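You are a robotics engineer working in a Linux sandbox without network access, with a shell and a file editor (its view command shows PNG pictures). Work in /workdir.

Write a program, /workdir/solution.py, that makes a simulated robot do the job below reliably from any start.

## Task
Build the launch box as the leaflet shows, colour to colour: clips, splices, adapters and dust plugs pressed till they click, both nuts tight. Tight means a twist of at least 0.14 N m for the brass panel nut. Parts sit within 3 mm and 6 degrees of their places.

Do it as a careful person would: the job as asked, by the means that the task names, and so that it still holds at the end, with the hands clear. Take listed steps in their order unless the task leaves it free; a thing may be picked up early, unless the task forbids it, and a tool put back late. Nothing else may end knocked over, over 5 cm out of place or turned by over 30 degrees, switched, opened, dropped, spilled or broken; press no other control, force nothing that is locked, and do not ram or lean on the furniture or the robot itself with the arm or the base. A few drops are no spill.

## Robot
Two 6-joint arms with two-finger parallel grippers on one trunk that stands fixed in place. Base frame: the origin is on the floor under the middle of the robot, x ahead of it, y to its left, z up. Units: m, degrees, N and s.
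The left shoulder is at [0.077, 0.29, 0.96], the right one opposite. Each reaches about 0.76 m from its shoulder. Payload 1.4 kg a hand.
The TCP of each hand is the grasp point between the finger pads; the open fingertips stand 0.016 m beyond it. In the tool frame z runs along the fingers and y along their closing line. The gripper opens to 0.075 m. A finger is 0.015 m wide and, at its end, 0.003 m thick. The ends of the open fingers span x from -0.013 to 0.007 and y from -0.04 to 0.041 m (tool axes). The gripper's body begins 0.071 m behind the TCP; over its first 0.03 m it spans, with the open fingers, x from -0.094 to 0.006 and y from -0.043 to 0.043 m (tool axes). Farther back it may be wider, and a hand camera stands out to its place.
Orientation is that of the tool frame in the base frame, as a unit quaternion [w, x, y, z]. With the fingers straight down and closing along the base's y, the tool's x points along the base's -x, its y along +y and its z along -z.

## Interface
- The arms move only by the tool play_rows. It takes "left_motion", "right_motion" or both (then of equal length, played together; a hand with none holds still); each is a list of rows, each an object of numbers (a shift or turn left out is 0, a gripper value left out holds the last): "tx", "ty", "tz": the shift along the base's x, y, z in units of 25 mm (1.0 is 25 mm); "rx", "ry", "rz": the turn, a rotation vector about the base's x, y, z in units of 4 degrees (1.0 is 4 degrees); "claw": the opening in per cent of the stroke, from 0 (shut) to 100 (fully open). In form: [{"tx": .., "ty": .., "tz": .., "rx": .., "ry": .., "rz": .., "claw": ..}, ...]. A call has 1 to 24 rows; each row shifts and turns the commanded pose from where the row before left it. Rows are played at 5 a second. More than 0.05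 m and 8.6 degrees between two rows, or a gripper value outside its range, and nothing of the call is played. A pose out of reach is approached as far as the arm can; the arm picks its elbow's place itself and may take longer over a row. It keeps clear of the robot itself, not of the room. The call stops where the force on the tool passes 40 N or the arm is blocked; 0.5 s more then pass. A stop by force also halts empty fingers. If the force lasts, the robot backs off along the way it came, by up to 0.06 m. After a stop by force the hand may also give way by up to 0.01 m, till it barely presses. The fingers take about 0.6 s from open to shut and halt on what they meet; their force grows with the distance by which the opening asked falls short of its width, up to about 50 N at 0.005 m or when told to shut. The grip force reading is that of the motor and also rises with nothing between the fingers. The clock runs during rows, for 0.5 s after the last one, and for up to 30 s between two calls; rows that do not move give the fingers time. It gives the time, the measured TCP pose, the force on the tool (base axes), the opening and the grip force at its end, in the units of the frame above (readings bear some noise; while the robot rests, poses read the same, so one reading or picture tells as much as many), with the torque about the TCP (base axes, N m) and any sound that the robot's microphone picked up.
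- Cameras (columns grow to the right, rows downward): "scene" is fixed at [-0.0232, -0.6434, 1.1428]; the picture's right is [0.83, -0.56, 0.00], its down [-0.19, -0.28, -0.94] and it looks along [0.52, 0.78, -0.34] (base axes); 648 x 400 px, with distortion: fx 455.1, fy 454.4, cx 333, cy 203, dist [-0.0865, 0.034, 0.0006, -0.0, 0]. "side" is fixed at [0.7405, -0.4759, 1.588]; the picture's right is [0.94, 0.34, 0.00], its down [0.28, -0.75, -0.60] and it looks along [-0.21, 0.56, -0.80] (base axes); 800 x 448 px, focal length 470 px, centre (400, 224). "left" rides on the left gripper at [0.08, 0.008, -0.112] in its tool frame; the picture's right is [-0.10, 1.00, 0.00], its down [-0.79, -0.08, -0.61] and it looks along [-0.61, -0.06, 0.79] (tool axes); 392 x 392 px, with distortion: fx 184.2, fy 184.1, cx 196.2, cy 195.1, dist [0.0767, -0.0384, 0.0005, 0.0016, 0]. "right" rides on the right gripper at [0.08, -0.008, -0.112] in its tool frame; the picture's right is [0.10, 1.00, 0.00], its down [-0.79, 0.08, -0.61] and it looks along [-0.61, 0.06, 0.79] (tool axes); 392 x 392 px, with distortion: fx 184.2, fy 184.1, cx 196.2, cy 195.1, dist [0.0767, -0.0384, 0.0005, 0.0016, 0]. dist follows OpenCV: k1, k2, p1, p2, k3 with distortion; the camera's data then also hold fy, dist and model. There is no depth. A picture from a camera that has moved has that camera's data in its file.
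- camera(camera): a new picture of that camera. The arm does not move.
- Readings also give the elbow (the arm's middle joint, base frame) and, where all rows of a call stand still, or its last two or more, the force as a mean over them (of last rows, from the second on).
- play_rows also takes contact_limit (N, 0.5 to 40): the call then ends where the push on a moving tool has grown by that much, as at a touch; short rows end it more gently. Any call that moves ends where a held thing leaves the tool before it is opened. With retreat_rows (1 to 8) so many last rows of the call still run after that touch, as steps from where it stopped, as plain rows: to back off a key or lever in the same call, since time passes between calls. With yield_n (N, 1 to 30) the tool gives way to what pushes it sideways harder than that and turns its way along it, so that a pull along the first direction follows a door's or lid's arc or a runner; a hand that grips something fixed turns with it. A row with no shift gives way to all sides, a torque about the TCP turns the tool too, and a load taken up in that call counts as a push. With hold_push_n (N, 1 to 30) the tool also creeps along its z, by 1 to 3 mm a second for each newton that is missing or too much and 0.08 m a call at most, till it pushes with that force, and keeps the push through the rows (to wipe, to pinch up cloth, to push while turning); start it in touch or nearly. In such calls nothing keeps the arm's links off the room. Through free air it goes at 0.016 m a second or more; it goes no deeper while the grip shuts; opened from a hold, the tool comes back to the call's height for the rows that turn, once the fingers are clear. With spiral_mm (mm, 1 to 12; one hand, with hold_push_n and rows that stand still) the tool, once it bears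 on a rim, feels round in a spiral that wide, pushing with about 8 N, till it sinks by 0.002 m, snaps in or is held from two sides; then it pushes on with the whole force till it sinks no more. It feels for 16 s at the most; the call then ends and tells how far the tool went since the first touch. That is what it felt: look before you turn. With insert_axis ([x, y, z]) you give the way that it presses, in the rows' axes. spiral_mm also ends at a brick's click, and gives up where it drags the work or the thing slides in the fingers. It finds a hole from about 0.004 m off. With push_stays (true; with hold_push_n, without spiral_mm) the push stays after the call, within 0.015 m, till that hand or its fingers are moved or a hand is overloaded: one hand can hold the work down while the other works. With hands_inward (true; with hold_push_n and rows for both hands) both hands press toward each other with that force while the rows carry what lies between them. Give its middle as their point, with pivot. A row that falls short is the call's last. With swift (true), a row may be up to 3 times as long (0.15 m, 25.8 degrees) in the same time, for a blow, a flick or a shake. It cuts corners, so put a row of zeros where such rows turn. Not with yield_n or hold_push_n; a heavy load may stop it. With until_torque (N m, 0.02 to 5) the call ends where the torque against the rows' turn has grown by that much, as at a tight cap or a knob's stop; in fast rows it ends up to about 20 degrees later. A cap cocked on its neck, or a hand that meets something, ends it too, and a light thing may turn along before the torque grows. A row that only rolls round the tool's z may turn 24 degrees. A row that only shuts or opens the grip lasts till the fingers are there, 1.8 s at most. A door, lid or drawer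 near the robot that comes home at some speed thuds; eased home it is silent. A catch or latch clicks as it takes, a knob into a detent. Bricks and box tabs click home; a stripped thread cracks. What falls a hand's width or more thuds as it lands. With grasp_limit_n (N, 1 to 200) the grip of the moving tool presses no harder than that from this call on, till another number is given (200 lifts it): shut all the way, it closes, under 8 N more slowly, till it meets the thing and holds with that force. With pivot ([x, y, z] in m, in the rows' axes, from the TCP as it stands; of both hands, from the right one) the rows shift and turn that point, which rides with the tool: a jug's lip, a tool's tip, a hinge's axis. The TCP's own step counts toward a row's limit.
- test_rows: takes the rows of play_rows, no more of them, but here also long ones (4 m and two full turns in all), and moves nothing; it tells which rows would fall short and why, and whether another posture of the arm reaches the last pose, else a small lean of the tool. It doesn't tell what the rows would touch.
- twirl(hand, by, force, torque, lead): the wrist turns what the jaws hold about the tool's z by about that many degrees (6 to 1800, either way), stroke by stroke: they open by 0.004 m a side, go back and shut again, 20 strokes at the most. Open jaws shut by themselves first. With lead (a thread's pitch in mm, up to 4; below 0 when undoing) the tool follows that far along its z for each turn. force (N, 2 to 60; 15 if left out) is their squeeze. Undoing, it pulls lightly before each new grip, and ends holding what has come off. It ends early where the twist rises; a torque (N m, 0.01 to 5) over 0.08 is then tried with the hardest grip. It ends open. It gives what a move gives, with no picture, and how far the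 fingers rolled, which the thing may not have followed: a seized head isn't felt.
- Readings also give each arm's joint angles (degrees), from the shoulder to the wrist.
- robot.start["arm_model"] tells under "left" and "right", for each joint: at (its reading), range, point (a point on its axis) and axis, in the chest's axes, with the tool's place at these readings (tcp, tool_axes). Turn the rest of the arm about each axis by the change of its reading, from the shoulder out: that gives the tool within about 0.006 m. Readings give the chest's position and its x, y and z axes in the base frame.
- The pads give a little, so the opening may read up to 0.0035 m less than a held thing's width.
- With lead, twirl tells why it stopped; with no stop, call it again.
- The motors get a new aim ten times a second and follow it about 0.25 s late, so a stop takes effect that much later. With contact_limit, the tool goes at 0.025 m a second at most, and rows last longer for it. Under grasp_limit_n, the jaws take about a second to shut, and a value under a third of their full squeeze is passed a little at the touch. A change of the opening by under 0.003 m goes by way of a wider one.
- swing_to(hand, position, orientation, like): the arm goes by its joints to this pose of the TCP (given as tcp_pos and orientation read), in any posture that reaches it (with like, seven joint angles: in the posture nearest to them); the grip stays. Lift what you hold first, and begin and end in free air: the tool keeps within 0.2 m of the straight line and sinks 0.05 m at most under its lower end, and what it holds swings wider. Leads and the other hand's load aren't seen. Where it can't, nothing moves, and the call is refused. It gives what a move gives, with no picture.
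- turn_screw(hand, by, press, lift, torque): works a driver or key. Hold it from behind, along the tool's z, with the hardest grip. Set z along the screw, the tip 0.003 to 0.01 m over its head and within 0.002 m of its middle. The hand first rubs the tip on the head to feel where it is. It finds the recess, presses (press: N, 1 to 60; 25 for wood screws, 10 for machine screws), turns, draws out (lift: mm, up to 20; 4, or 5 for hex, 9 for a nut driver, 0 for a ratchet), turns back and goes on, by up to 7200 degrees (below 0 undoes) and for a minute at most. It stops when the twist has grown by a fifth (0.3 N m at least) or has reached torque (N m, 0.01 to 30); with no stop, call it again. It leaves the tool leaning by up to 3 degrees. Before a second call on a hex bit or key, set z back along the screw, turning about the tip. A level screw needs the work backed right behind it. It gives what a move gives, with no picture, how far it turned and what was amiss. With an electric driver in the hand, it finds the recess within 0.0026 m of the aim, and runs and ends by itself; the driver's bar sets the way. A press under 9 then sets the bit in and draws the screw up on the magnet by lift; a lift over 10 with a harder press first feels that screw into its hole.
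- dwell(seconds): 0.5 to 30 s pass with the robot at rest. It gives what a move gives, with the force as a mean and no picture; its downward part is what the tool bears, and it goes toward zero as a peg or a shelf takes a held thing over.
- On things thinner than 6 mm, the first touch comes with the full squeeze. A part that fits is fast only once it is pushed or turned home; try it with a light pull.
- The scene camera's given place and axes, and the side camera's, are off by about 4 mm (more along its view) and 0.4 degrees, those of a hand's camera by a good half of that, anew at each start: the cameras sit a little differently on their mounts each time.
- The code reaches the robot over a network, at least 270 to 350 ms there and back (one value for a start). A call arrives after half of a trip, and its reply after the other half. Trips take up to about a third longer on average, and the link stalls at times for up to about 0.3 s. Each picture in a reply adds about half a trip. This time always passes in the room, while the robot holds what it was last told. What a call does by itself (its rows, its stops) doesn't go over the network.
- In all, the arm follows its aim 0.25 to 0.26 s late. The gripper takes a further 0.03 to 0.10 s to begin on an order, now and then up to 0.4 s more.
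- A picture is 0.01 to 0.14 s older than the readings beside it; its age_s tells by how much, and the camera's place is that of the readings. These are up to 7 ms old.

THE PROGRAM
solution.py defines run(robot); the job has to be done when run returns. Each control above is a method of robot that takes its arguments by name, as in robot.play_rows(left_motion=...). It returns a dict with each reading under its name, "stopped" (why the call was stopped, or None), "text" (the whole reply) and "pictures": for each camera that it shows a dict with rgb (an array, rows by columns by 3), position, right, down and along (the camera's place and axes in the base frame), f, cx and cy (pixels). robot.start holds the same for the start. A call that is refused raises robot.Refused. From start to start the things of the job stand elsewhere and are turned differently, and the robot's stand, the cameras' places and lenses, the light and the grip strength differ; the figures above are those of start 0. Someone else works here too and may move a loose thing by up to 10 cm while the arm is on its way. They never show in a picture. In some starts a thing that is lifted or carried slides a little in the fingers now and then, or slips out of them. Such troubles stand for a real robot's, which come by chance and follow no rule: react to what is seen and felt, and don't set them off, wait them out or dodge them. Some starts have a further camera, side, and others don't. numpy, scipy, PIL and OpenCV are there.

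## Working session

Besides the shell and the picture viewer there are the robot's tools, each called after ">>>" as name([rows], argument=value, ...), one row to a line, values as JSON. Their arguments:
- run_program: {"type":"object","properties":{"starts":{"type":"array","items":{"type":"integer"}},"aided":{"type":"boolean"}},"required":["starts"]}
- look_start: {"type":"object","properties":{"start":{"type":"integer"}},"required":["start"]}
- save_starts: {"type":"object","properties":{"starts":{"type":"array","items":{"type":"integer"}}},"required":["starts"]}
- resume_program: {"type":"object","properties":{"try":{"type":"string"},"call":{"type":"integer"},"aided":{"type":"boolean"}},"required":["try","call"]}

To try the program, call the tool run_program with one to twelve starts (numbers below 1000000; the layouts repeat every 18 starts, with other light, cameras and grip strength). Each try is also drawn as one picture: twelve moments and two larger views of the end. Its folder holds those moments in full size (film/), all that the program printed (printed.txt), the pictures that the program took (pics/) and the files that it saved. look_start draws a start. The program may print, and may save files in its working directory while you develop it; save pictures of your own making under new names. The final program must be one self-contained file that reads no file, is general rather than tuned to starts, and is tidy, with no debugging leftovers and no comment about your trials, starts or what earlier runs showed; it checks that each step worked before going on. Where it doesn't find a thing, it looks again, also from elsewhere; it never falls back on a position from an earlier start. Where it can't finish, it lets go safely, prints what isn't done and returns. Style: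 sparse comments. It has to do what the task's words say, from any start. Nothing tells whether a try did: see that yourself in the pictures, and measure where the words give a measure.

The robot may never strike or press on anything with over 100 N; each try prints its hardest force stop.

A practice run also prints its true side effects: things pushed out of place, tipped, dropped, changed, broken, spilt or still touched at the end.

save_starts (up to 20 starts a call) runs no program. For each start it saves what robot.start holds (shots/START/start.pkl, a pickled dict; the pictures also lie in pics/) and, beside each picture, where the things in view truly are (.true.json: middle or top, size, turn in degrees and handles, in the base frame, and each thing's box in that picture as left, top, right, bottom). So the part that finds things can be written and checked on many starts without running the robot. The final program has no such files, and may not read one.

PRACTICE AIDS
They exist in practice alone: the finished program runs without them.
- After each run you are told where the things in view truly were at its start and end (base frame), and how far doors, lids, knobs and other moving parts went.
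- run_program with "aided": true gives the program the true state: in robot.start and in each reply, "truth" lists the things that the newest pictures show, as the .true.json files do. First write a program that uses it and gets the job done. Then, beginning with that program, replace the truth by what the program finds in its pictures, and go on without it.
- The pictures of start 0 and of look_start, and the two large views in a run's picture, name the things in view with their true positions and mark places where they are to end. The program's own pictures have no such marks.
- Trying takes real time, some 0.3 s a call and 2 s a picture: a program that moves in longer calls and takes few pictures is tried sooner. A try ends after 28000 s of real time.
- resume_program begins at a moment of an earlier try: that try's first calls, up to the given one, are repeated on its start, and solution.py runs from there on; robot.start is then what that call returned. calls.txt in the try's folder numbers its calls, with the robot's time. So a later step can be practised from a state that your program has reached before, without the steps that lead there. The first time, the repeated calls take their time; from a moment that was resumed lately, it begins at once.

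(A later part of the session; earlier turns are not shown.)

```bash
cd /workdir; cat src/e_plan.py; cat tmp/w.py; cat tmp/ed.py
```

```text
# ---------------------------------------------------------------- where to look from and how to get there

def viewpoints(bench, arm, target, distances, unlike=None):
    """Poses from which the hand camera sees the target clear of the hand, the best first."""
    ahead, options = bearing(target - arm.base), []
    for turn, pitch, gaze, distance in itertools.product(rad([0, -45, 45, -90, 90]), rad(range(-20, 51, 10)),
                                                         rad([2, 16]), distances):
        R = downward(ahead + turn, pitch)
        sight = R @ [-np.sin(gaze), 0, np.cos(gaze)]
        T = pose(R, target - distance * sight - R @ arm.camera[:3, 3])
        q = inverse(arm.side, T)
        angle = np.pi if unlike is None else norm(aligning(sight, unit(target - unlike.T[:3, 3])))
        if slack(q) > 6 and q[2] > rad(34) and T[2, 3] > TABLE + 0.06 and angle > rad(12):
            cost = distance / 0.05 + (np.arccos(-sight[2]) / rad(22)) ** 2 + abs(q - arm.q).max() / rad(100)
            options.append((cost + max(0.0, 28 - np.degrees(angle)) / 2, T))
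    for _, T in sorted(options, key=lambda o: o[0]):
        X = apply(T, hand_points(STROKE))
        if (slack(arm.solve(T)) > 2 and all(clearance(X, t, 0.03) > 0.025 for t in bench.things)
                and bench.in_plain_sight(apply(T, arm.camera[:3, 3]), target, 0.012)):
            yield T


def calibration_poses(arm, target, count, rng):
    """Poses with widely different wrist angles that all show the target."""
    out = []
    for _ in range(20000):
        R = rot(rad(rng.normal(0, 16, 3)) * [1, 1, 0]) @ downward(rng.uniform(-np.pi, np.pi))
        sight = R @ arm.camera[:3, :3] @ unit(np.array([rng.uniform(-0.5, 0.5), rng.uniform(-0.65, -0.25), 1]))
        T = pose(R, target - rng.uniform(0.2, 0.3) * sight - R @ arm.camera[:3, 3])
        q = inverse(arm.side, T)
        if slack(q) > 10 and q[2] > rad(42) and R[2, 2] < -0.75 and 0.86 < T[2, 3] < 0.97 and 0.3 < T[0, 3] < 0.62:
            out.append((q[5], T))
            if len(out) == 5 * count:
                break
    return [T for _, T in sorted(out, key=lambda o: o[0] * np.sign(0.01 - arm.q[5]))[2::5]]


def outline(thing):
    """Points all over a thing's underside, in its own frame."""
    if thing.kind in SHAPE:
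        return thing.form.hull
    x, y = (np.linspace(-s / 2, s / 2, int(s / 0.02) + 2) for s in thing.form.size[:2])
    return np.array(list(itertools.product(x, y, [0.0])))


def route(bench, arm, goal, opening):
    """Joint vectors that lead to the goal over everything on the table."""
    end = arm.solve(goal)
    if slack(end) < 0:
        raise Trouble('a pose is out of reach')
    X = hand_points(opening)[::3]
    if arm.load:
        X = np.r_[X, apply(arm.load.local, outline(arm.load))]

    def line(a, b):
        return list(np.linspace(a, b, int(abs((b - a) / rad([5, 6, 8, 8, 10, 20])).max()) + 2))

    def farthest(path):
        return max(apply(arm.tool_at(q, 0), X)[:, 0].max() for q in path)

    path = line(arm.q, end)
    if farthest(path) > max(0.67, farthest([arm.q, end]) + 0.01):
        via = np.r_[(arm.q[0] + end[0]) / 2, rad([40, 90, 50]), (arm.q[4:] + end[4:]) / 2]
        path = min(path, line(arm.q, via) + line(via, end)[1:], key=farthest)
    lifts = []
    for q in path:
        Y = apply(arm.tool_at(q, 0), X)
        floor = np.full(len(Y), TABLE + (0.11 if bench.case.local is None else 0.05))
        if bench.case.local is not None and not bench.case.held:
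            floor[bench.case.spacing(Y) < 0.035] = TABLE + (0.1 if bench.shut else 0.08)
        lifts.append(max(0.0, (floor + (0.012 if arm.weight else 0) - Y[:, 2]).max()))
    stops = []
    for i, q in enumerate(path):
        lift = max(lifts[max(i - 1, 0):i + 2])
        high = inverse(arm.side, shifted(forward(arm.side, q), UP * lift))
        stops.append(high if slack(high) > 1 else q + FREE[1] * lift / tool_jacobian(arm.side, q)[2, 1])
    return stops + [end]


# ---------------------------------------------------------------- the leaflet's steps

Step = namedtuple('Step', 'name kind hue frame seat')
# How far above its seat a part first meets it, and how far off it may be then (mm).
ENTRY = dict(spool=26.2, clip=7.8, splice=3, panel=8, nut=5.5, adapter=11, plug=7.6)
PLAY = dict(spool=0.9, clip=1.0, splice=1.5, panel=1.0, nut=1.6, adapter=0.7, plug=0.7)
STROKE_START, STROKE_ANGLE, THREAD = rad(-97), rad(205), rad(1620)


def leaflet():
    def at(xy, z):
        return pose(p=np.array([*xy, z]) * MM)

    return ([Step(f'{k} spool', 'spool', CLASS[k], 'case', at(xy, 4)) for k, xy in HUBS.items()]
            + [Step(f'clip on the {k} spool', 'clip', RED, 'case', at(xy, 30.5)) for k, xy in HUBS.items()]
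            + [Step(f'splice {i + 1}', 'splice', PURPLE, 'case', at(xy, 16.5)) for i, xy in enumerate(CRADLES)]
            + [Step('panel', 'panel', None, 'case', at((0, 0), LEDGE))]
            + [Step(f'nut {i + 1}', 'nut', WARM, 'case', at(xy, 52.5)) for i, xy in enumerate(STUDS)]
            + [Step(f'{k} adapter', 'adapter', CLASS[k], 'panel', at(xy, -9)) for k, xy in PORTS.items()]
            + [Step(f'{k} dust plug', 'plug', CLASS[k], 'panel', at(xy, 9)) for k, xy in PORTS.items()])


STEPS = leaflet()
PANEL_STEP = next(s for s in STEPS if s.kind == 'panel')


# ---------------------------------------------------------------- grasps and places

# Where the fingertips go (mm), the axis along which they close (None: any), width, length and a cost.
Hold = namedtuple('Hold', 'point axis width length cost')
HOLDS = dict(
    spool=[Hold((0, 0, 16), None, 56, 0, 0)],
    clip=[Hold((0, 0, 3), None, 23.7, 0, 0)],
    nut=[Hold((0, 0, 8), None, 21.2, 0, 0)],
    splice=[Hold((x, 0, 2), 1, 6.1, 25, abs(x) / 3) for x in (0, -9, 9)] + [Hold((0, 0, 1.5), 0, 37.8, 6, 3)],
    adapter=[Hold((0, 0, 16), 1, 11.2, 13, 0), Hold((0, 0, 16), 0, 13.1, 11, 1)],
    plug=[Hold((0, 0, 12), 1, 5.7, 11, 0), Hold((0, 0, 12), 0, 11.3, 6, 1.5)],
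    panel=[Hold((0, 14, 12), 1, 13.3, 0, 0), Hold((0, 14, 16), 0, 65, 0, 2)],
    case=[Hold((0, y, 32), 1, 3, 0, 0) for y in (-66.5, 66.5)] + [Hold((x, 14, 32), 0, 3, 0, 1) for x in (-101.5, 101.5)])
LYING_HOLD = dict(spool=13, clip=6, nut=12, splice=3, adapter=21, plug=16)
Grasp = namedtuple('Grasp', 'cost tool grip opening width blocker')
Move = namedtuple('Move', 'cost arm grasp goal')


def hand_at(point, yaw, pitch, roll=0.0):
    """The tool's pose that has the pads over a point and their lowest corner level with it."""
    R = downward(yaw, pitch) @ rot_z(roll)
    T = pose(R, point - R @ [np.interp(pitch, rad([-25, 0, 20, 55]), [-5, -1, 2, 11]) * MM, 0, TIP])
    return shifted(T, UP * (point[2] - apply(T, [[-5 * MM, 0, TIP], [6 * MM, 0, TIP]])[:, 2].min()))


def lowness(tool):
    """A cost for the nearness of the hand's body and camera to the table."""
    height = (BODY @ tool[2, :3]).min() + tool[2, 3] - TABLE
    return 4 * max(0.0, 1 - height / 0.012) ** 2 if height > MM else np.inf


def crowding(things, tool, opening):
    """A cost for the hand's nearness to things, and the loose part that is in its way."""
    fingers, body = np.split(apply(tool, hand_points(opening)), [len(FINGER_PAIR)])
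    cost, blocker = 0.0 if fingers[:, 2].min() > TABLE + 0.5 * MM else np.inf, None
    for thing in things:
        over = np.maximum(thing.spacing(body), body[:, 2] - thing.hull[:, 2].max()).min()
        room = min(clearance(fingers, thing, 8 * MM), over - 2 * MM)
        cost += 6 * (1 - max(room, 0) / (8 * MM)) ** 2
        if room < 0.5 * MM:
            if thing.on or thing.kind not in SHAPE:
                return np.inf, None
            cost, blocker = cost + 20, thing
    return cost, blocker


def attitudes(thing, distance, square):
    """The pitches and rolls of the hand to try, each with how far short of the hold it may stop."""
    if square and thing.kind in SHAPE:
        return [(0.0, 0.0, 0.0)]
    if distance < 0.66:
        pitches = [0, 10, 20, 28, 36, 43, 48, 53] + [-20, -30, -38] * int(tilt_of(thing.T) > rad(20))
        return itertools.product(rad(pitches), [0.0], [0.0])
    rolls = [0, -18, 18, -35, 35] if thing.kind in SHAPE else [0]
    return itertools.product(rad([40, 45, 49, 52, 54, 56, 58, 60, 62]), rad(rolls), np.arange(4) * 3 * MM)


def grasps(bench, arm, thing, count, square=False):
    """The cheapest ways to pick a thing up. Square ones close on its faces, a part's with an upright hand."""
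    T, small, tilt, options = thing.T, thing.kind in SHAPE, tilt_of(thing.T), []
    for hold in HOLDS[thing.kind][:1 if square and small else None]:
        point, skews = apply(T, np.array(hold.point) * MM), rad([0, -15, 15, -30, 30] if small and not square else [0])
        if tilt > rad(20):
            point = apply(T, np.array([hold.point[0], 0, LYING_HOLD[thing.kind]]) * MM)
            point[2] = max(point[2] - 4 * MM, TABLE + thing.lift + 1.5 * MM)
        out = (point - arm.base) * [1, 1, 0]
        if hold.axis is not None:
            axes = [T[:3, hold.axis]]
        elif np.sin(tilt) > 0.3:
            axes = [unit(np.cross(UP, T[:3, 2]))]
        else:
            axes, skews = [rot_z(bearing(out) + a)[:, 1] for a in rad(range(0, 180, 15))], [0]
        for axis, side, skew in itertools.product(axes, (-1, 1), skews):
            yaw = bearing(axis) - side * np.pi / 2 + skew
            if norm(out) > 0.66 and abs(wrap(yaw - bearing(out))) > rad(50) or norm(out) > 0.76:
                continue
            for pitch, roll, short in attitudes(thing, norm(out), square):
                tool = hand_at(point - short * unit(out), yaw, pitch, roll)
                turn = aligning(side * axis, tool[:3, 1])
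                cost = hold.cost + (norm(turn) / rad(15)) ** 2 + (pitch / rad(35)) ** 2 + arm.strain(tool) + lowness(tool)
                cost += (short / MM / (2.7 if small else 5)) ** 2 + 5 * sum(apart(tool, F, 8 * MM, 25) < 1 for F in thing.failed)
                if cost < np.inf and norm(turn) < rad(42):
                    span = (hold.width + hold.length * np.sin(norm(turn))) * MM
                    options.append((cost, tool, inv(tool) @ turned(T, turn, point), span, hold.width * MM))
    others = [t for t in bench.things if t is not thing and (t.kind != 'tray' or thing.lift < 3 * MM)]
    found = []
    for cost, tool, grip, span, width in sorted(options, key=lambda o: o[0])[:3 * count]:
        cost += 8 * (small and not bench.in_plain_sight(apply(tool, arm.camera[:3, 3]), thing.centre, 8 * MM))
        for opening, extra in ((min(span + 0.016, STROKE), 0), (min(span + 0.009, STROKE), 2)):
            near, blocker = crowding(others, tool, opening)
            if near < np.inf and clearance(apply(tool, hand_points(opening)), thing, MM) > 0.5 * MM:
                found.append(Grasp(cost + near + extra, tool, grip, opening, width, blocker))
            if near < 2:
                break
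    return sorted(found, key=lambda g: g.cost)[:count]


def pinched(part, tool, grip):
    """A part's pose once the fingers have turned and drawn it into line."""
    T, closing = part.T, tool[:3, 1]
    turn = aligning(T[:3, :3] @ grip[1, :3], closing)
    if not part.form.lathed or norm(turn) > rad(10):
        T = turned(T, turn, apply(tool, [0, 0, TIP]))
    return shifted(T, closing * (closing @ (tool @ grip - T)[:3, 3]))


def seating(bench, arm, step, grip, width):
    """The cost of the best way round for a part in its seat, and that pose in the seat's frame."""
    F, thing = getattr(bench, step.frame).T, FORM[step.kind]
    turns = [0] if step.kind == 'panel' else range(0, 360, 10 if thing.lathed else 180)
    fitted = [t for t in bench.frames + bench.on_show() if not t.held and t.kind != step.kind or t.on is bench.panel]
    options = []
    for seat in (step.seat @ pose(rot_z(rad(a))) for a in turns):
        tool = F @ seat @ inv(grip)
        cost = arm.strain(tool) + arm.strain(shifted(tool, UP * (ENTRY[step.kind] * MM + 0.03)))
        if cost < np.inf:
            roll = inverse(arm.side, inv(arm.trunk()) @ tool)[5] - arm.rig.x[5]
            if step.kind == 'nut':
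                cost = ((roll - STROKE_START) / rad(5)) ** 2
            else:
                cost += 2 * np.exp(-(roll / rad(35)) ** 2) + norm((apply(tool, arm.camera[:3, 3]) - F[:3, 3])[:2]) / 0.06
            options.append((cost, seat, tool))
    best = np.inf, None
    for cost, seat, tool in sorted(options, key=lambda o: o[0]):
        if cost < best[0]:
            best = min(best, (cost + crowding(fitted, tool, width + 8 * MM)[0], seat), key=lambda o: o[0])
    return best


def direct(bench, arm, thing, step):
    """The best grasp with which the thing can go straight into its seat, or None."""
    if thing.kind in SHAPE and (tilt_of(thing.T) > rad(6) or thing.lift > 3 * MM):
        return None
    options = grasps(bench, arm, thing, 1 if thing.kind in SHAPE else 20, square=True)
    options = [g._replace(cost=g.cost + seating(bench, arm, step, g.grip, g.width)[0]) for g in options]
    return min((g for g in options if g.cost < np.inf), key=lambda g: g.cost, default=None)


def places(bench, thing, rng, aside):
    """Random places for a thing, as x, y and yaw, with their costs; those of a part are for its middle."""
    base, small, count = shoulder('left'), thing.kind in SHAPE, 4000
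    radius, ahead, yaw = rng.uniform([0.33, rad(-65), -np.pi], [0.62, rad(45), np.pi], (count, 3)).T
    if thing is bench.case:
        radius, ahead = rng.uniform([0.37, rad(-35)], [0.44, rad(35)], (count, 2)).T
        yaw = ahead + rng.choice([-0.5, 0.5], count) * np.pi + rng.normal(0, rad(15), count)
    xy = base[:2] + radius[:, None] * np.c_[np.cos(ahead), np.sin(ahead)]

    def laid_out(X):
        Z = (xy @ [1, 1j])[:, None] + np.exp(1j * yaw)[:, None] * (X[:, :2] @ [1, 1j])
        return np.dstack([Z.real, Z.imag, np.full(Z.shape, TABLE)])

    X, girth = (laid_out(np.zeros((1, 3))), thing.girth) if small else (laid_out(outline(thing)), 0.0)
    cost = np.where(bench.from_edge(X).min(1) < girth + (0.035 if small else 0.012), np.inf, 0.0)
    for other in bench.things + bench.reserved:
        if other is not thing and not other.on:
            room = other.spacing(X).min(1) - girth
            movable = not small and (other.kind in SHAPE or other is bench.panel)
            cost += np.where(room > 0.015, 0, (12 if other is bench.panel else 3) if movable else np.inf)
            cost += np.clip(1 - room / (0.055 if other is bench.case else 0.04), 0, 1) ** 2 * (5 if small else 1.5)
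    if thing is bench.case:
        seats = np.array([s.seat[:3, 3] for s in STEPS])
        reach = norm((laid_out(seats) - base)[..., :2], axis=2)
        cost += np.exp((reach.max(1) - 0.445) / 0.008) + np.exp((0.345 - reach.min(1)) / 0.008)
        cost += np.clip(0.22 - xy[:, 1], 0, None) / 0.04
    elif small:
        cost += np.where(radius < 0.45, ((radius - 0.39) / 0.06) ** 2, 8 + 30 * (radius - 0.45))
        cost += 3 * (aside & (xy[:, 1] < 0.35))
    else:
        cost += ((radius - 0.48) / 0.1) ** 2
    order = np.argsort(cost)[:min(np.isfinite(cost).sum(), 1200)]
    return np.c_[xy, yaw][order], cost[order]


def levelled(tool):
    """The tool turned so that its closing line is level."""
    return turned(tool, aligning(tool[:3, 1], unit(tool[:3, 1] * [1, 1, 0])), tool[:3, 3])


def tiltings(thing, tool, grip):
    """Turns about the closing line that are worth making before a thing is set down, each with a cost."""
    T, axis = tool @ grip, tool[:3, 1]
    lean = np.arctan2(np.cross(UP, T[:3, 2]) @ axis, T[2, 2])
    if abs(T[:3, 2] @ axis) > 0.5:
        return [(0.0, 30)]
    if abs(lean) < rad(20):
        return [(-lean, 0)]
    foot = abs(np.cross(axis, T[:3, 2]) @ T[:3, :3])[:2] @ thing.form.half[0, :2]
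    tipping = min(np.arctan2(foot, thing.form.middle[2]), rad(40))
    out = [(np.sign(lean) * share * tipping - lean, 5 * share ** 2) for share in (0, 0.3, 0.6)]
    return out + [(-np.sign(lean) * rad(75), 15) if abs(lean) > rad(135) else (0.0, 15)]


def prospect(bench, worker, thing, goal):
    """A cost for what remains to be done with a thing once it stands at the goal."""
    kept = thing.local, thing.on
    thing.local, thing.on = goal, None
    if thing.kind in SHAPE:
        thing.local = flat(goal[0, 3], goal[1, 3], yaw_of(goal))
        cost = min([8.0] + [0.5 * g.cost for g in grasps(bench, worker, thing, 1, square=True)])
    else:
        grasp = bench.panel.local is not None and not bench.shut and direct(bench, worker, bench.panel, PANEL_STEP)
        cost = min(0.3 * grasp.cost if grasp else np.inf, 5 if thing is bench.case else 14)
    thing.local, thing.on = kept
    return cost


def transfer(bench, worker, holds, thing, rng, aside=False):
    """The best Move for a thing, by a random search over holds (an arm and a grasp) and places."""
    spots, costs = places(bench, thing, rng, aside)
    ways = sorted(((g.cost + extra, arm, g, rot(level[:3, 1] * turn) @ (level @ g.grip)[:3, :3], extra < 10)
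                   for arm, g in holds for level in [levelled(g.tool)] for turn, extra in tiltings(thing, level, g.grip)),
                  key=lambda w: w[0])
    others = [t for t in bench.things if t is not thing and (thing.kind in SHAPE or t.kind not in SHAPE)]
    best, looks = Move(np.inf, None, None, None), 0
    for u, v in rng.random((4000 if ways and len(spots) else 0, 2)):
        cost, arm, grasp, R, upright = ways[int(len(ways) * u ** 1.5)]
        i = int(len(spots) * v ** 2.5)
        cost += costs[i] * (1 if upright else 0.2)
        if cost >= best.cost or looks > 40:
            continue
        R = rot_z(spots[i, 2] - bearing(R[:, 0] if upright else R[:, 2])) @ R
        goal = pose(R, np.r_[spots[i, :2] - (R @ thing.form.middle)[:2], TABLE - (thing.form.hull @ R[2]).min()])
        drop = max(0.0, TABLE + 1.1 * MM - apply(goal @ inv(grasp.grip), hand_points(grasp.width + 0.012))[:, 2].min())
        goal = shifted(goal, UP * drop)
        tool = goal @ inv(grasp.grip)
        cost += arm.strain(tool) + lowness(tool) + drop / MM
        if not upright:
            home = arm.base - goal[:3, 3]
            cost += (wrap(spots[i, 2] - bearing(home)) / rad(30)) ** 2 + ((norm(home[:2]) - 0.46) / 0.06) ** 2
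        if cost < best.cost:
            cost += arm.strain(shifted(tool, UP * 0.04)) + crowding(others, tool, grasp.width + 0.012)[0]
        if cost < best.cost and upright:
            cost, looks = cost + prospect(bench, worker, thing, goal), looks + 1
        if cost < best.cost:
            best = Move(cost, arm, grasp, goal)
    if best.arm is None:
        raise Trouble(f'no way to move the {thing.kind}')
    return best


def next_offset(tried, play):
    """The offset most likely to find a hole that was missed at those tried (mm)."""
    grid = np.mgrid[-3:3.1:0.25, -3:3.1:0.25].reshape(2, -1).T
    belief = (1 + norm(grid, axis=1) ** 2 / 2) ** -2.5
    for miss in tried:
        belief *= 1 - 0.9 * np.exp(-(norm(grid - miss, axis=1) / play) ** 4)
    return grid[np.argmax(np.exp(-(norm(grid[:, None] - grid, axis=2) / play) ** 2) @ belief)]
# ---- development run
import functools, builtins
TRACE = sys.stdout if 'fake' in os.getcwd() else open('trace.txt', 'w')
def print(*a): builtins.print(*a, file=TRACE, flush=True)
def brief(t):
    if t is None or t.local is None: return '-'
    return '%s/%s(%.0f,%.0f,%.1f y%.0f t%.0f)' % (t.kind, t.hue, *(t.centre[:2] * 1e3), t.lift * 1e3, deg(yaw_of(t.T)), deg(tilt_of(t.T)))
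DEPTH = [0]
def traced(name):
    f = getattr(Job, name)
    @functools.wraps(f)
    def g(job, *a, **k):
        r = job.left.robot; t0 = time.process_time()
        args = ' '.join(x.name if isinstance(x, Step) else brief(x) if isinstance(x, Thing) else x.side if isinstance(x, Arm) else 'G(c%.1f p%.0f o%.0f)' % (x.cost, deg(np.arccos(-x.tool[2, 2])), x.opening * 1e3) if isinstance(x, Grasp) else '' for x in a)
        print('%5.0f #%d %s%s %s' % (r.t, r.n, ' ' * DEPTH[0], name, args)); DEPTH[0] += 1
        if name in ('do', 'search', 'set_down', 'shift', 'inspect') and (len(NT) >= MAXT[0] or r.t > MAXT[1]): raise Enough()
        if name == 'do':
            r.tag = a[0].name; save(job, 'st_%d' % r.n)
        try: out = f(job, *a, **k)
        finally: DEPTH[0] -= 1
        if name == 'inspect': print('         ', ' ' * DEPTH[0], '->', out, brief(a[0]))
        if name == 'take': print('         ', ' ' * DEPTH[0], '-> width %.1f' % (a[0].width * 1e3), 'grip', untwist(inv(a[2].grip) @ a[1].local) / np.repeat([MM, rad(1)], 3))
        if name == 'survey': print('  case', brief(job.bench.case), 'panel', brief(job.bench.panel), '\n  ', ' '.join(brief(p) for p in job.bench.parts + job.bench.fixtures))
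        return out
    setattr(Job, name, g)
for n in 'survey bring_case locate inspect take set_down shift clear fit tighten do slide_case'.split(): traced(n)
def register():
    if 'S' not in sys.modules or sys.modules['S'].Job is not Job:
        import types
        m = sys.modules['S'] = types.ModuleType('S'); m.__dict__.update(globals())
        for v in list(globals().values()):
            if isinstance(v, type) and v.__module__ == __name__: v.__module__ = 'S'
def save(job, name):
    register(); r = job.left.robot
    for a in (job.left, job.right): a.robot = None
    try: pickle.dump(job, open(name + '.pkl', 'wb'))
    except Exception as e: print('save failed', e)
    for a in (job.left, job.right): a.robot = r
def touched(job, step, aim, mouth, touches, sunk):
    arm = job.left; D = inv(mouth) @ touches[-1] @ arm.load.local
    R = touches[-1][:3, :3].T; off = R @ (touches[-1] @ arm.load.local - mouth)[:3, 3] / MM; rd = touches[-1][:3, :3].T @ getattr(job.bench, step.frame).T[:3, :3].T @ unit((arm.tool[:3, 3] - arm.base) * [1, 1, 0])
    print('         touch %d aim' % len(touches), (R @ (aim - mouth)[:3, 3] / MM)[:2], 'at', off[:2], 'out', rd[:2], 'rot', deg(rotvec(D[:3, :3])), 'sunk %.1f' % (sunk / MM), 'F', arm.force, 'J6 %.0f' % deg(arm.q[5]))
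Job.touched = touched
def stroked(job, nut, angle, reply): print('         stroke %.0f total %.0f Tz %.2f' % (deg(angle), deg(angle + nut.turned), reply['left_torque'][2]), 'F', np.array(reply['left_force']), (reply['stopped'] or '')[11:40])
Job.stroked = stroked
_follow = Job.follow
def follow(job, view, part):
    b = part.taken; now = job.in_hand(view, part); ok = _follow(job, view, part); m = pose(p=part.form.middle)
    if not ok or part.taken is not b: print('         slid', ok, None if now is None or b is None else gap(b @ m, now @ m) / np.repeat([MM, rad(1)], 3), 'pic', view.index)
    return ok
Job.follow = follow
def run(robot):
    r = Spy(robot)
    if RESUME:
        register(); job = pickle.load(open('/workdir/runs/%s/%s.pkl' % RESUME, 'rb')); r.n = int(RESUME[1][3:]); r.t = robot.start.get('time', 0); MAXT[1] += r.t
        for a in (job.left, job.right): a.robot = r
    else: job = Job(r)
    JOB.append(job)
    try: (PLAN or Job.build)(job)
    except Enough: print('ENOUGH')
    except Exception: print(traceback.format_exc())
    finally:
        print('END t %.0f calls %d cpu %.0f pics %d' % (r.t, r.n, time.process_time(), len(LOG)))
        builtins.print('troubles', len(NT), 'last', r.tag)
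        pickle.dump(LOG, open('log.pkl', 'wb'))
JOB = []
PLAN = RESUME = None
def overlay(job, view, k=2):
    img = cv2.resize(np.uint8(view.rgb), None, fx=k, fy=k, interpolation=cv2.INTER_CUBIC); b = job.bench
    def dots(uv, c):
        for u, v in (uv + .5) * k - .5: cv2.circle(img, (int(u * 16), int(v * 16)), 10, c, -1, cv2.LINE_AA, 4)
    for f in b.frames:
        try: dots(view.pixel(apply(f.T, visible_edges(view, b.model(f), inv(view.T) @ f.T)[0])), (0, 255, 0))
        except Exception: pass
    for p in b.parts:
        if (p.centre - view.T[:3, 3]) @ view.T[:3, 2] > .03: dots(view.pixel(p.hull), (255, 255, 255) if p.on else (255, 0, 255))
    return img
_ti = Trouble.__init__
def ti(self, *a):
    _ti(self, *a)
    if JOB and VIEW and sys._getframe(1).f_code.co_name not in ('transfer',):
        if 'fingers' in a[0] or 'slipped' in a[0] or 'go in' in a[0]: JOB[0].active.look()
        NT.append(1); n = JOB[0].left.robot.n; cv2.imwrite('trouble_%d.png' % n, overlay(JOB[0], VIEW[0])[..., ::-1]); save(JOB[0], 'tr_%d' % n)
Trouble.__init__ = ti
VIEW = []; NT = []; MAXT = [14, 4500]
class Enough(Exception): pass
_look2 = Arm.look
def look2(a):
    v = _look2(a); VIEW[:] = [v]; LOG[-1]['tag'] = '%s %s' % (a.robot.tag, sys._getframe(1).f_code.co_name)
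    if JOB: LOG[-1]['things'] = [(t.kind, t.hue, t.T.copy(), 'held' if t.held else t.on and t.on.kind) for t in JOB[0].bench.frames + JOB[0].bench.parts]
    return v
Arm.look = look2
_spot = Bench.spot
def spot(b, view, frame, *a, **k):
    out = _spot(b, view, frame, *a, **k)
    if hasattr(view, 'index'): LOG[view.index].setdefault('spot', []).append((frame.kind, out[0], out[1]))
    if out[1] < .68 and sys._getframe(1).f_code.co_name != 'calibrate' and sys._getframe(2).f_code.co_name != 'search': print('            weak %s %.2f pic %d' % (frame.kind, out[1], view.index))
    return out
Bench.spot = spot
def sub(f,a,b):
    f='/workdir/'+f; s=open(f).read(); assert s.count(a)==1,(f,s.count(a),a); open(f,'w').write(s.replace(a,b))
def cut(f,a,b,new):
    "replace from the start of a up to (not including) b"
    f='/workdir/'+f; s=open(f).read(); assert s.count(a)==1,(f,s.count(a),a); i=s.index(a); j=s.index(b,i+len(a)) if b else len(s); open(f,'w').write(s[:i]+new+s[j:])
A,B,C,D,E,G='src/a_geom.py src/b_vision.py src/c_arm.py src/d_world.py src/e_plan.py src/g_job.py'.split()
```

```bash
cd /workdir; cat src/b_vision.py
```

```text
# ---------------------------------------------------------------- models (sizes in mm)

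def box(x, y, z0, z1, dx, dy, colour=''):
    return False, np.array([x, y, (z0 + z1) / 2]) * MM, np.array([dx, dy, z1 - z0]) * MM / 2, colour


def disc(x, y, z0, z1, d, colour=''):
    return (True,) + box(x, y, z0, z1, d, d, colour)[1:]


RGB = dict(table=(95, 98, 104), black=(35, 35, 37), alu=(185, 185, 188), white=(190, 188, 182),
           steel=(150, 150, 155), hole=(60, 60, 64), yellow=(215, 165, 20), orange=(215, 80, 25),
           red=(180, 35, 35), purple=(120, 80, 170), brass=(170, 130, 40),
           blue=(30, 55, 185), green=(40, 130, 55), beige=(200, 170, 115), teal=(45, 155, 165))
HUBS = {'yellow': (-46, 24), 'orange': (46, 24)}
CRADLES = ((-36, -36), (36, -36))
STUDS = ((-88, -14), (88, -14))
PORTS = {'blue': (-54, -38), 'green': (-18, -38), 'beige': (18, -38), 'teal': (54, -38)}
RIM, LEDGE, STUD_TOP, PIN_TOP, PLATE = 54.5, 50.0, 58.0, 38.3, 2.0


def case_solids():
    s = [box(0, 0, 0, 3, 206, 136, 'black'), box(0, -68, 16.5, 39.4, 110.6, 0.05, 'yellow')]
    for e in (-1, 1):
        s += [box(0, e * 66.5, 0, RIM, 206, 3, 'black'), box(e * 101.5, 0, 0, RIM, 3, 136, 'black')]
    for colour, (x, y) in HUBS.items():
        s += [disc(x, y, 3, 3.3, 40.3, colour), disc(x, y, 3, 27.2, 14.4, colour), disc(x, y, 3, PIN_TOP, 5, 'steel')]
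    for x, y in STUDS:
        s += [box(np.sign(x) * 90, y, 0, LEDGE, 20, 20, 'black'), disc(x, y, LEDGE, STUD_TOP, 5, 'steel')]
    for (x0, y), e in itertools.product(CRADLES, (-1, 1)):
        x = x0 + 16.7 * e
        for bx, by, top, dx, dy in ((x, y, 14.2, 11.7, 13.3), (x + 4.6 * e, y, 18.1, 2.5, 13.3),
                                    (x, y - 5.45, 19.5, 11.7, 2.5), (x, y + 5.45, 19.5, 11.7, 2.5)):
            s += [box(bx, by, 3, top, dx, dy, 'black'), box(bx, by, top, top + 0.02, dx, dy, 'white')]
    return s


def panel_solids():
    top, paint = PLATE, PLATE + 0.02
    s = [box(0, 0, 0, top, 198, 128, 'alu'), box(0, 14, 20, 26.5, 65, 13.3, 'black')]
    for colour, (x, y) in PORTS.items():
        s += [box(x, y, top, paint, 14, 11.6, 'hole')]
        s += [box(x, y + 11 * e, top, paint, 28, 6, colour) for e in (-1, 1)]
    for x, y in STUDS:
        s += [disc(x, y, top, paint, 7.2, 'hole'), disc(np.sign(x) * 26, 14, top, 20, 7.6, 'black')]
    return s


def raised(solids, dz):
    return [(r, c + UP * dz * MM, h, k) for r, c, h, k in solids]


def rings(solid, n=20):
    """The lower and the upper outline of a solid."""
    is_round, c, h, _ = solid
    a = np.linspace(0, 2 * np.pi, n, endpoint=False)
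    ring = np.c_[np.cos(a), np.sin(a), 0 * a] * 1.008 if is_round else [[1, -1, 0], [1, 1, 0], [-1, 1, 0], [-1, -1, 0]]
    return c + ring * h - h[2] * UP, c + ring * h + h[2] * UP


# Slabs from the foot up; 'dark' and 'light' mark a hole's mouth and the splice's cap.
SHAPES = {
    'spool': [disc(0, 0, 0, 2, 56), disc(0, 0, 2, 24, 50, 'none'), disc(0, 0, 24, 26, 56),
              disc(0, 0, 26, 26.02, 16, 'none')],
    'clip': [disc(0, 0, 0, 10.4, 23.7), disc(0, 0, 10.4, 11.7, 21.9), disc(0, 0, 0, 0.02, 5.2, 'dark')],
    'splice': [box(0, 0, 0, 4.7, 37.8, 6.1), box(0, 0, 4.7, 6.5, 30, 5.2, 'light')],
    'nut': [disc(0, 0, 0, 1.3, 15.5), disc(0, 0, 1.3, 7, 11), disc(0, 0, 7, 16.5, 21.2), disc(0, 0, 16.5, 17.7, 18.5)],
    'adapter': [box(0, 0, 0, 11, 13.2, 10.8), box(0, 0, 11, 13.4, 22, 10.9), box(0, 0, 13.4, 25.6, 13.1, 11.2),
                box(0, 0, 24.8, 24.82, 9, 7.2, 'dark')],
    'plug': [box(0, 0, 0, 8, 9, 7), box(0, 0, 8, 9.5, 13, 10.7), box(0, 0, 9.5, 20.3, 11.3, 5.7)],
}


class Solids:
    """Upright boxes and cylinders in one frame."""

    def __init__(self, solids):
        self.solids = solids
        self.round = np.array([s[0] for s in solids])
        self.lathed = self.round[0]
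        self.mid = np.array([s[1] for s in solids])
        self.half = np.array([s[2] for s in solids])
        X = np.vstack([np.vstack(rings(s)) for s in solids])
        self.hull = X[ConvexHull(X).vertices]
        self.size = np.ptp(self.hull, axis=0)
        self.middle = UP * self.hull[:, 2].max() / 2
        self.radius = norm(self.hull - self.middle, axis=1).max()

    def distances(self, X):
        """Signed distance of each point from the nearest solid."""
        d = abs(X[:, None] - self.mid) - self.half
        d[:, self.round, :2] = (norm(X[:, None, :2] - self.mid[self.round, :2], axis=2)
                                - self.half[self.round, 0])[..., None] * [1, 0] - [0, 1]
        return (norm(np.maximum(d, 0), axis=2) + np.minimum(d.max(2), 0)).min(1)

    def cast(self, eye, rays):
        """Distance to and index of the first solid on each ray (-1: none)."""
        rel = self.mid - eye
        i, k = np.nonzero((rel ** 2).sum(1) - (rays @ rel.T) ** 2 < (self.half ** 2).sum(1))
        d, c, h = np.where(abs(rays[i]) < 1e-9, 1e-9, rays[i]), rel[k], self.half[k]
        near, far = (c - np.sign(d) * h) / d, (c + np.sign(d) * h) / d
        r = self.round[k]
        a, b = (d[r, :2] ** 2).sum(1), (d[r, :2] * c[r, :2]).sum(1)
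        q = b * b - a * ((c[r, :2] ** 2).sum(1) - h[r, 0] ** 2)
        root = np.sqrt(np.maximum(q, 0))
        near[r, :2] = np.where(q > 0, (b - root) / a, np.inf)[:, None]
        far[r, :2] = ((b + root) / a)[:, None]
        t = near.max(1)
        hit = np.flatnonzero((t < far.min(1)) & (t > 0))
        hit = hit[np.argsort(-t[hit])]
        dist, index = np.full(len(rays), np.inf), np.full(len(rays), -1)
        dist[i[hit]], index[i[hit]] = t[hit], k[hit]
        return dist, index


class Model(Solids):
    """Case or panel, for edge fitting. The others give no edges but may hide some or lie behind them."""

    def __init__(self, solids, others=()):
        super().__init__([*solids, *others])
        self.own = solids
        self.rgb = np.array([RGB[s[3]] for s in self.solids] + [RGB['table']], float)
        self.paint = [s for s in solids if s[3] in CLASS]
        self.fixed = self.fixed_edges()

    @staticmethod
    def along(a, b):
        n = int(np.clip(norm(b - a) / 0.0025, 2, 30))
        return np.c_[a + (b - a) * (np.arange(n)[:, None] + 1) / (n + 1), np.tile(unit(b - a), (n, 1))]

    def fixed_edges(self):
        out = []
        for is_round, c, h, _ in self.own:
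            ends = [(1,) if v < 1e-4 else (-1, 1) for v in h]
            if is_round:
                a = np.linspace(0, 2 * np.pi, int(np.clip(2500 * h[0], 10, 40)), endpoint=False)
                ring = np.c_[np.cos(a), np.sin(a), 0 * a]
                out += [np.c_[c + h[0] * ring + e * h[2] * UP, np.cross(UP, ring)] for e in ends[2]]
                continue
            for i in np.flatnonzero(h >= MM):
                j, k = (i + 1) % 3, (i + 2) % 3
                E = np.diag(h)
                for m in (c + a * E[j] + b * E[k] for a in ends[j] for b in ends[k]):
                    out.append(self.along(m - E[i], m + E[i]))
        return np.vstack(out)

    def edges(self, eye):
        """Points on the edges with their tangents."""
        out = [self.fixed]
        for is_round, c, h, _ in self.own:
            e = (eye - c)[:2]
            if is_round and h[2] > MM and norm(e) > h[0]:
                for a in np.arctan2(e[1], e[0]) + np.array([-1, 1]) * np.arccos(h[0] / norm(e)):
                    m = c + h[0] * np.array([np.cos(a), np.sin(a), 0])
                    out.append(self.along(m - h[2] * UP, m + h[2] * UP))
        out = np.vstack(out)
        return out[:, :3], out[:, 3:]


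# ---------------------------------------------------------------- pictures

RED, ORANGE, WARM, GREEN, TEAL, BLUE, PURPLE = range(1, 8)
# Hue range in degrees and least saturation of each class; brass, beige and yellow share one.
HUES = {RED: (-20, 9, 0.4), ORANGE: (9, 29, 0.45), WARM: (29, 66, 0.2), GREEN: (100, 150, 0.3),
        TEAL: (165, 205, 0.3), BLUE: (215, 250, 0.5), PURPLE: (255, 295, 0.2)}
CLASS = dict(red=RED, orange=ORANGE, yellow=WARM, brass=WARM, beige=WARM, green=GREEN, teal=TEAL,
             blue=BLUE, purple=PURPLE)


def grown(mask, n):
    return cv2.dilate(np.uint8(mask), np.ones((2 * n + 1, 2 * n + 1), np.uint8)) > 0


def hue_saturation(rgb):
    a, b = rgb @ [0.816, -0.408, -0.408], rgb @ [0, 0.707, -0.707]
    return (np.degrees(np.arctan2(b, a)) + 40) % 360 - 40, np.hypot(a, b) / (rgb.mean(-1) + 6)


def colour_cast(rgb):
    few = rgb[::4, ::4].reshape(-1, 3)
    grey = few[(hue_saturation(few)[1] < 0.16) & (abs(few.mean(1) - 125) < 65)]
    return np.median(grey / grey.mean(1, keepdims=True), axis=0) if len(grey) > 100 else np.ones(3, np.float32)


def classify(rgb):
    """Each pixel's colour class (0: none)."""
    hue, saturation = hue_saturation(rgb)
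    classes = np.zeros(hue.shape, np.uint8)
    for k, (low, high, least) in HUES.items():
        classes[(hue >= low) & (hue < high) & (saturation > least) & (saturation * rgb.mean(-1) > 12)] = k
    return classes


class Blob(namedtuple('Blob', 'hue pixels eye ray angle saturation whole')):
    """A patch of colour; angle is the solid angle that it fills."""

    def at_height(self, z):
        return self.eye + self.ray * (z - self.eye[2]) / min(self.ray[2], -1e-3)

    def miss(self, X):
        return norm(np.cross(self.ray, X - self.eye))

    def slenderness(self):
        narrow, wide = np.linalg.eigvalsh(np.cov(self.pixels.T))
        return np.sqrt(wide / (narrow + 0.1))

    def area(self, X):
        return self.angle * norm(X - self.eye) ** 2


class View:
    """One picture. T is the camera's pose; hand marks the gripper, hidden all that edge fits skip."""

    def __init__(self, pic):
        self.rgb = np.asarray(pic['rgb'], np.float32)[..., :3]
        self.size = np.array(self.rgb.shape[1::-1])
        self.f = np.array([pic['f'], pic.get('fy') or pic['f']], float)
        self.c = np.array([pic['cx'], pic['cy']], float)
        self.k = np.zeros(5) if pic.get('dist') is None else np.array(pic['dist'], float)
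        U, _, Vt = np.linalg.svd(np.column_stack([pic['right'], pic['down'], pic['along']]))
        self.T = pose(U @ Vt, pic['position'])
        self.hand = self.hidden = np.zeros(self.rgb.shape[:2], bool)
        self.cast = colour_cast(self.rgb)
        self.balanced = self.rgb / self.cast
        self.colours = classify(self.balanced)

    def distort(self, n):
        x, y = n[..., 0], n[..., 1]
        r = np.minimum(x * x + y * y, 2.2)
        k1, k2, p1, p2, k3 = self.k
        g = 1 + r * (k1 + r * (k2 + r * k3))
        return np.stack([x * g + 2 * p1 * x * y + p2 * (r + 2 * x * x),
                         y * g + 2 * p2 * x * y + p1 * (r + 2 * y * y)], -1)

    def project(self, X):
        return self.distort(np.clip(X[..., :2] / np.maximum(X[..., 2:], 1e-3), -4, 4)) * self.f + self.c

    def pixel(self, X):
        return self.project(apply(inv(self.T), X))

    def rays(self, uv):
        d = (np.asarray(uv, float) - self.c) / self.f
        n = d.copy()
        for _ in range(6):
            n += d - self.distort(n)
        return unit(np.concatenate([n, np.ones_like(n[..., :1])], -1))

    def steepness(self, X):
        return unit(self.T[:3, 3] - X)[2]

    def shows(self, uv, margin=3):
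        inside = (uv >= margin).all(-1) & (uv <= self.size - 1 - margin).all(-1)
        ij = np.int32(np.clip(uv + 0.5, 0, self.size - 1))
        return inside & ~self.hidden[ij[..., 1], ij[..., 0]]

    def sample(self, uv):
        uv = uv.astype(np.float32)
        return cv2.remap(self.rgb, uv[..., 0], uv[..., 1], cv2.INTER_CUBIC, borderMode=cv2.BORDER_REPLICATE)

    def covered(self, pieces, grow=0):
        """Mask of the convex hulls of sets of points."""
        mask, camera = np.zeros(self.hidden.shape, np.uint8), inv(self.T)
        for X in pieces:
            X = apply(camera, X)
            X = X[X[:, 2] > 0.01]
            if len(X) > 2:
                cv2.fillConvexPoly(mask, cv2.convexHull(np.int32(self.project(X) * 8)), 1, shift=3)
        return grown(mask, grow)

    def blobs(self, hue, skip=False):
        """Patches of one colour class, largest first."""
        own = (self.colours == hue) & ~(self.hand | skip)
        count, labels = cv2.connectedComponents(np.uint8(grown(own, 1)))
        rows, columns = np.nonzero(own)
        label, beside_hand, out = labels[rows, columns], grown(self.hand, 1), []
        for k in np.flatnonzero(np.bincount(label, minlength=count) >= 10):
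            uv = np.c_[columns, rows][label == k]
            ray, at = self.rays(uv.mean(0)), tuple(uv.T[::-1])
            whole = (uv > 0).all() and (uv < self.size - 1).all() and not beside_hand[at].any()
            out.append(Blob(hue, uv, self.T[:3, 3], self.T[:3, :3] @ ray, len(uv) * ray[2] ** 3 / self.f.prod(),
                            np.percentile(hue_saturation(self.balanced[at])[1], 80), whole))
        return sorted(out, key=lambda b: -b.angle)


def visible_edges(view, model, M):
    """Edge points of a model at M (in the camera's frame), with image normals and colour steps."""
    eye = inv(M)[:3, 3]
    P, T = model.edges(eye)
    X = apply(M, P)
    keep = (X[:, 2] > 0.03) & view.shows(view.project(X))
    P, T = P[keep], T[keep]
    keep = model.cast(eye, unit(P - eye))[0] > norm(P - eye, axis=1) - 0.4 * MM
    P, T = P[keep], T[keep]
    uv = view.project(apply(M, P))
    N = unit(view.project(apply(M, P + T * 1e-4)) - uv)[:, ::-1] * [-1, 1]
    beside = uv + N * np.array([-1.4, -0.3, 0.3, 1.4])[:, None, None]
    rgb = model.rgb[model.cast(eye, view.rays(beside.reshape(-1, 2)) @ M[:3, :3])[1]].reshape(4, -1, 3)
    keep = (rgb[1] != rgb[2]).any(1) & (rgb[0] == rgb[1]).all(1) & (rgb[2] == rgb[3]).all(1)
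    return P[keep], N[keep], unit(rgb[2] - rgb[1])[keep]


def match_edges(view, uv, N, step, reach):
    """The nearest strong colour step along each normal, and a weight for it."""
    s = np.arange(-reach - 0.75, reach + 0.76, 0.25)
    line = uv[:, None] + N[:, None] * s[:, None]
    side = N[:, None, ::-1] * [0.7, -0.7]
    g = np.einsum('nsc,nc->ns', sum(view.sample(line + e * side) for e in (-1, 0, 1)) / 3, step)
    g, s = g[:, 4:] - g[:, :-4], s[3:-3]
    peak = (g[:, 1:-1] >= g[:, :-2]) & (g[:, 1:-1] > g[:, 2:])
    j = (g[:, 1:-1] * peak * np.exp(-0.5 * (s / reach) ** 2)).argmax(1)
    i = np.arange(len(uv))
    a, b, c = g[i, j], g[i, j + 1], g[i, j + 2]
    good = peak[i, j] & (b > 7)
    offset = np.where(good, s[j] + 0.125 * (a - c) / np.minimum(a - 2 * b + c, -1e-6), 0)
    return uv + N * offset[:, None], good * np.clip(b / 30, 0, 1)


def fit_edges(view, model, M, reaches, spread, least):
    """Refines M. Returns it with the share of edges met and the information on its twist."""
    start, prior = M, np.diag((0.3 / np.array(spread)) ** 2)
    for n, reach in enumerate(reaches):
        if n % 2 == 0 or n == len(reaches) - 1:
            P, N, step = visible_edges(view, model, M)
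        if len(P) < 25:
            return M, 0.0, prior
        found, weight = match_edges(view, view.project(apply(M, P)), N, step, reach)
        for _ in range(3):
            r, J = jacobian(lambda v: ((view.project(apply(M @ twist(v), P)) - found) * N).sum(1), np.zeros(6), 1e-5)
            w = weight / (1 + (r / (0.15 * reach)) ** 2)
            H = J.T @ (J * w[:, None])
            M = M @ twist(-np.linalg.solve(H + prior, J.T @ (w * r) + prior @ untwist(inv(start) @ M)))
    return M, np.sum((weight > 0) & (abs(r) < 0.6)) / max(len(r), least), H + prior


# ---------------------------------------------------------------- small parts in pictures

def slab_faces(solid):
    """Faces of a slab: corner points, outward normal, and the shading channels that they feed."""
    _, c, h, mark = solid
    low, high = rings(solid)
    faces = [(high, UP), (low, -UP)]
    if h[2] > 1e-4:
        faces += [(np.array([low[i - 1], low[i], high[i], high[i - 1]]), unit((low[i - 1] + high[i]) / 2 - c))
                  for i in range(len(low))]
    out = []
    for points, n in faces:
        feed = [0, 0, 0, 1] if mark == 'dark' else np.r_[n ** 2, 0] * (mark != 'none')
        out.append((points, n, tuple(255.0 * np.array(feed)), mark == 'light'))
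    return out


class Shape(Solids):
    """A small part as a stack of slabs, drawn as coverage maps for its differently lit faces."""
    FINE = 5

    def __init__(self, slabs, matt=0.5):
        super().__init__(slabs)
        self.matt = matt
        self.light = any(s[3] == 'light' for s in slabs)
        faces = [(s[1][2], f) for s in slabs for f in slab_faces(s)]
        self.level = np.array([z for z, _ in faces])
        self.span = np.array([s[2][2] + (s[2][2] < 1e-4) * 2 * MM for s in slabs for _ in slab_faces(s)])
        self.points = np.vstack([f[0] for _, f in faces])
        self.ends = np.cumsum([0] + [len(f[0]) for _, f in faces])
        self.normals = np.array([f[1] for _, f in faces])
        self.feeds = [f[2] for _, f in faces]
        self.cap = np.array([f[3] for _, f in faces])

    def sides(self):
        """The orientations in which the part can lie on its side, with its top toward x."""
        out, a = [], rad(np.arange(50, 131))
        for axis in range(1 if self.lathed else 2):
            height = ((self.hull - self.middle)[:, [axis, 2]] @ [np.sin(a), -np.cos(a)]).max(0)
            out += [rot_y(a[i]) @ rot_z(-axis * np.pi / 2) for i in range(12, 69) if height[i - 12:i + 13].argmin() == 12]
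        return out

    def draw(self, view, M, up, corner, size):
        eye, bright = inv(M)[:3, 3], self.cap & (self.normals @ up > 0.7)
        uv = np.int32(((view.project(apply(M, self.points)) - corner + 0.5) * self.FINE - 0.5) * 16)
        canvas = np.zeros((size[1] * self.FINE, size[0] * self.FINE, 4), np.uint8)
        front = np.flatnonzero(((eye - self.points[self.ends[:-1]]) * self.normals).sum(1) > 0)
        for i in front[np.argsort((self.span - abs(self.level - eye[2]))[front], kind='stable')]:
            cv2.fillConvexPoly(canvas, uv[self.ends[i]:self.ends[i + 1]], (0, 0, 0, 255) if bright[i] else self.feeds[i], shift=4)
        return np.float32(cv2.resize(canvas, tuple(int(v) for v in size), interpolation=cv2.INTER_AREA)) / 255


class Patch:
    """The pixels round a part, reduced to how much of the part's colour each one holds."""

    def __init__(self, view, hue, centre, radius, screened, alike):
        """The part may be covered where screened, and other things of its colour may show where alike."""
        self.view, self.camera = view, inv(view.T)
        X = apply(self.camera, centre)
        uv = view.project(X)
        reach = np.ptp(view.project(X + radius * np.r_[np.eye(3), -np.eye(3)]), axis=0) / 2 + 4
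        self.corner = np.int32(np.clip(uv - reach, 0, view.size - 8))
        self.size = np.int32(np.clip(uv + reach + 1, self.corner + 8, view.size)) - self.corner
        window = np.s_[self.corner[1]:self.corner[1] + self.size[1], self.corner[0]:self.corner[0] + self.size[0]]
        rgb, classes = view.balanced[window], view.colours[window]
        own = classes == hue
        self.use = ~grown(cv2.erode(np.uint8((classes > 0) & ~own), np.ones((3, 3))), 3)
        screened, alike = screened[window], alike[window]
        own &= self.use & ~alike
        self.floor, self.ceiling = np.where(alike, 0, -9)[self.use], np.where(screened, 0, 9)[self.use]
        self.clear = ~(screened | alike)[self.use]
        self.count = int(own.sum())
        mean = rgb[own].mean(0) if self.count else np.array(RGB[next(k for k in CLASS if CLASS[k] == hue)], float)
        around = np.r_[rgb[self.use & ~grown(classes == hue, 3)], np.full((20, 3), 60.0)]
        tint = rgb @ np.linalg.solve(around.T @ around / len(around) + 30 * np.eye(3), mean)
        light = rgb @ [0.299, 0.587, 0.114]
        self.inner = ~(grown(~own, 1) | screened)
        self.tint = tint[self.use] / (np.percentile(tint[own], 80) if self.count else np.inf)
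        self.light = np.float32(light / (np.percentile(light[own], 65) if self.count else 100))

    def misfit(self, shape, T):
        """Residuals of the part at T: its outline in the blurred colour, its faces in the brightness."""
        faces = cv2.GaussianBlur(shape.draw(self.view, self.camera @ T, T[2, :3], self.corner, self.size), (3, 3), 0.45)
        cover = faces.sum(2)
        solid = cover ** 6 * self.use + 1e-6
        around = cv2.GaussianBlur(solid * self.light, (5, 5), 0.8) / cv2.GaussianBlur(solid, (5, 5), 0.8)
        lit = cover * (solid * self.light + (1 - solid) * around)
        B = cv2.GaussianBlur(np.dstack([cover, faces[..., 3], lit]), (7, 7), 1.15)[self.use]
        expect = np.array([0.9, 0, 0] if shape.light else [0.2, 0, 0.75])
        a = np.linalg.solve(B.T * self.clear @ B + 3 * np.eye(3), B.T * self.clear @ self.tint + 3 * expect)
        a *= max(1.0, 0.7 / max(a[0] + a[2], 0.1))
        C, light = faces[self.inner], self.light[self.inner]
        expect = np.r_[0.6 + 0.45 * T[2, :3] ** 2, 1.3 if shape.light else 0.4]
        b = np.linalg.solve(C.T @ C + np.eye(4), C.T @ light + expect)
        b[3] = max(b[3], 1.5 * b[:3].mean()) if shape.light else min(b[3], 0.8 * b[:3].mean())
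        return np.r_[np.clip(B @ a - self.tint, self.floor, self.ceiling), shape.matt * (C @ b - cover[self.inner] * light)]


def refine(residual, x, step, rounds=6):
    """Gauss-Newton with central differences; returns the parameters and the sum of squares."""
    r = residual(x)
    for _ in range(rounds):
        J = np.column_stack([(residual(x + e) - residual(x - e)) / 2 for e in np.diag(step)])
        d = -np.linalg.solve(J.T @ J + 1e-3 * np.eye(len(x)), J.T @ r)
        d /= max(1.0, abs(d).max() / 8)
        for gain in (1.0, 0.4):
            trial = residual(x + gain * d * step)
            if trial @ trial < r @ r:
                x, r = x + gain * d * step, trial
                break
        else:
            break
        if abs(d).max() < 0.15:
            break
    return x, float(r @ r)


SHAPE = {kind: Shape(slabs, 0.05 if kind == 'nut' else 0.4) for kind, slabs in SHAPES.items()}


def fit_part(shape, patches, T, freedom, spread, rounds=6):
    """Fits a part's pose. Each row of freedom is a shift and a turn about its middle, with its spread."""
    middle, freedom, spread = apply(T, shape.middle), np.asarray(freedom, float), np.asarray(spread, float)

    def at(x):
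        v = x @ freedom
        return shifted(turned(T, v[3:], middle), v[:3])

    def residual(x):
        return np.concatenate([p.misfit(shape, at(x)) for p in patches] + [0.3 * x / spread])

    step = np.where(norm(freedom[:, :3], axis=1) > 0, 0.35 * MM, rad(2.5))
    x, cost = refine(residual, np.zeros(len(step)), step, rounds)
    return at(x), cost / max(1, sum(p.count for p in patches))
```

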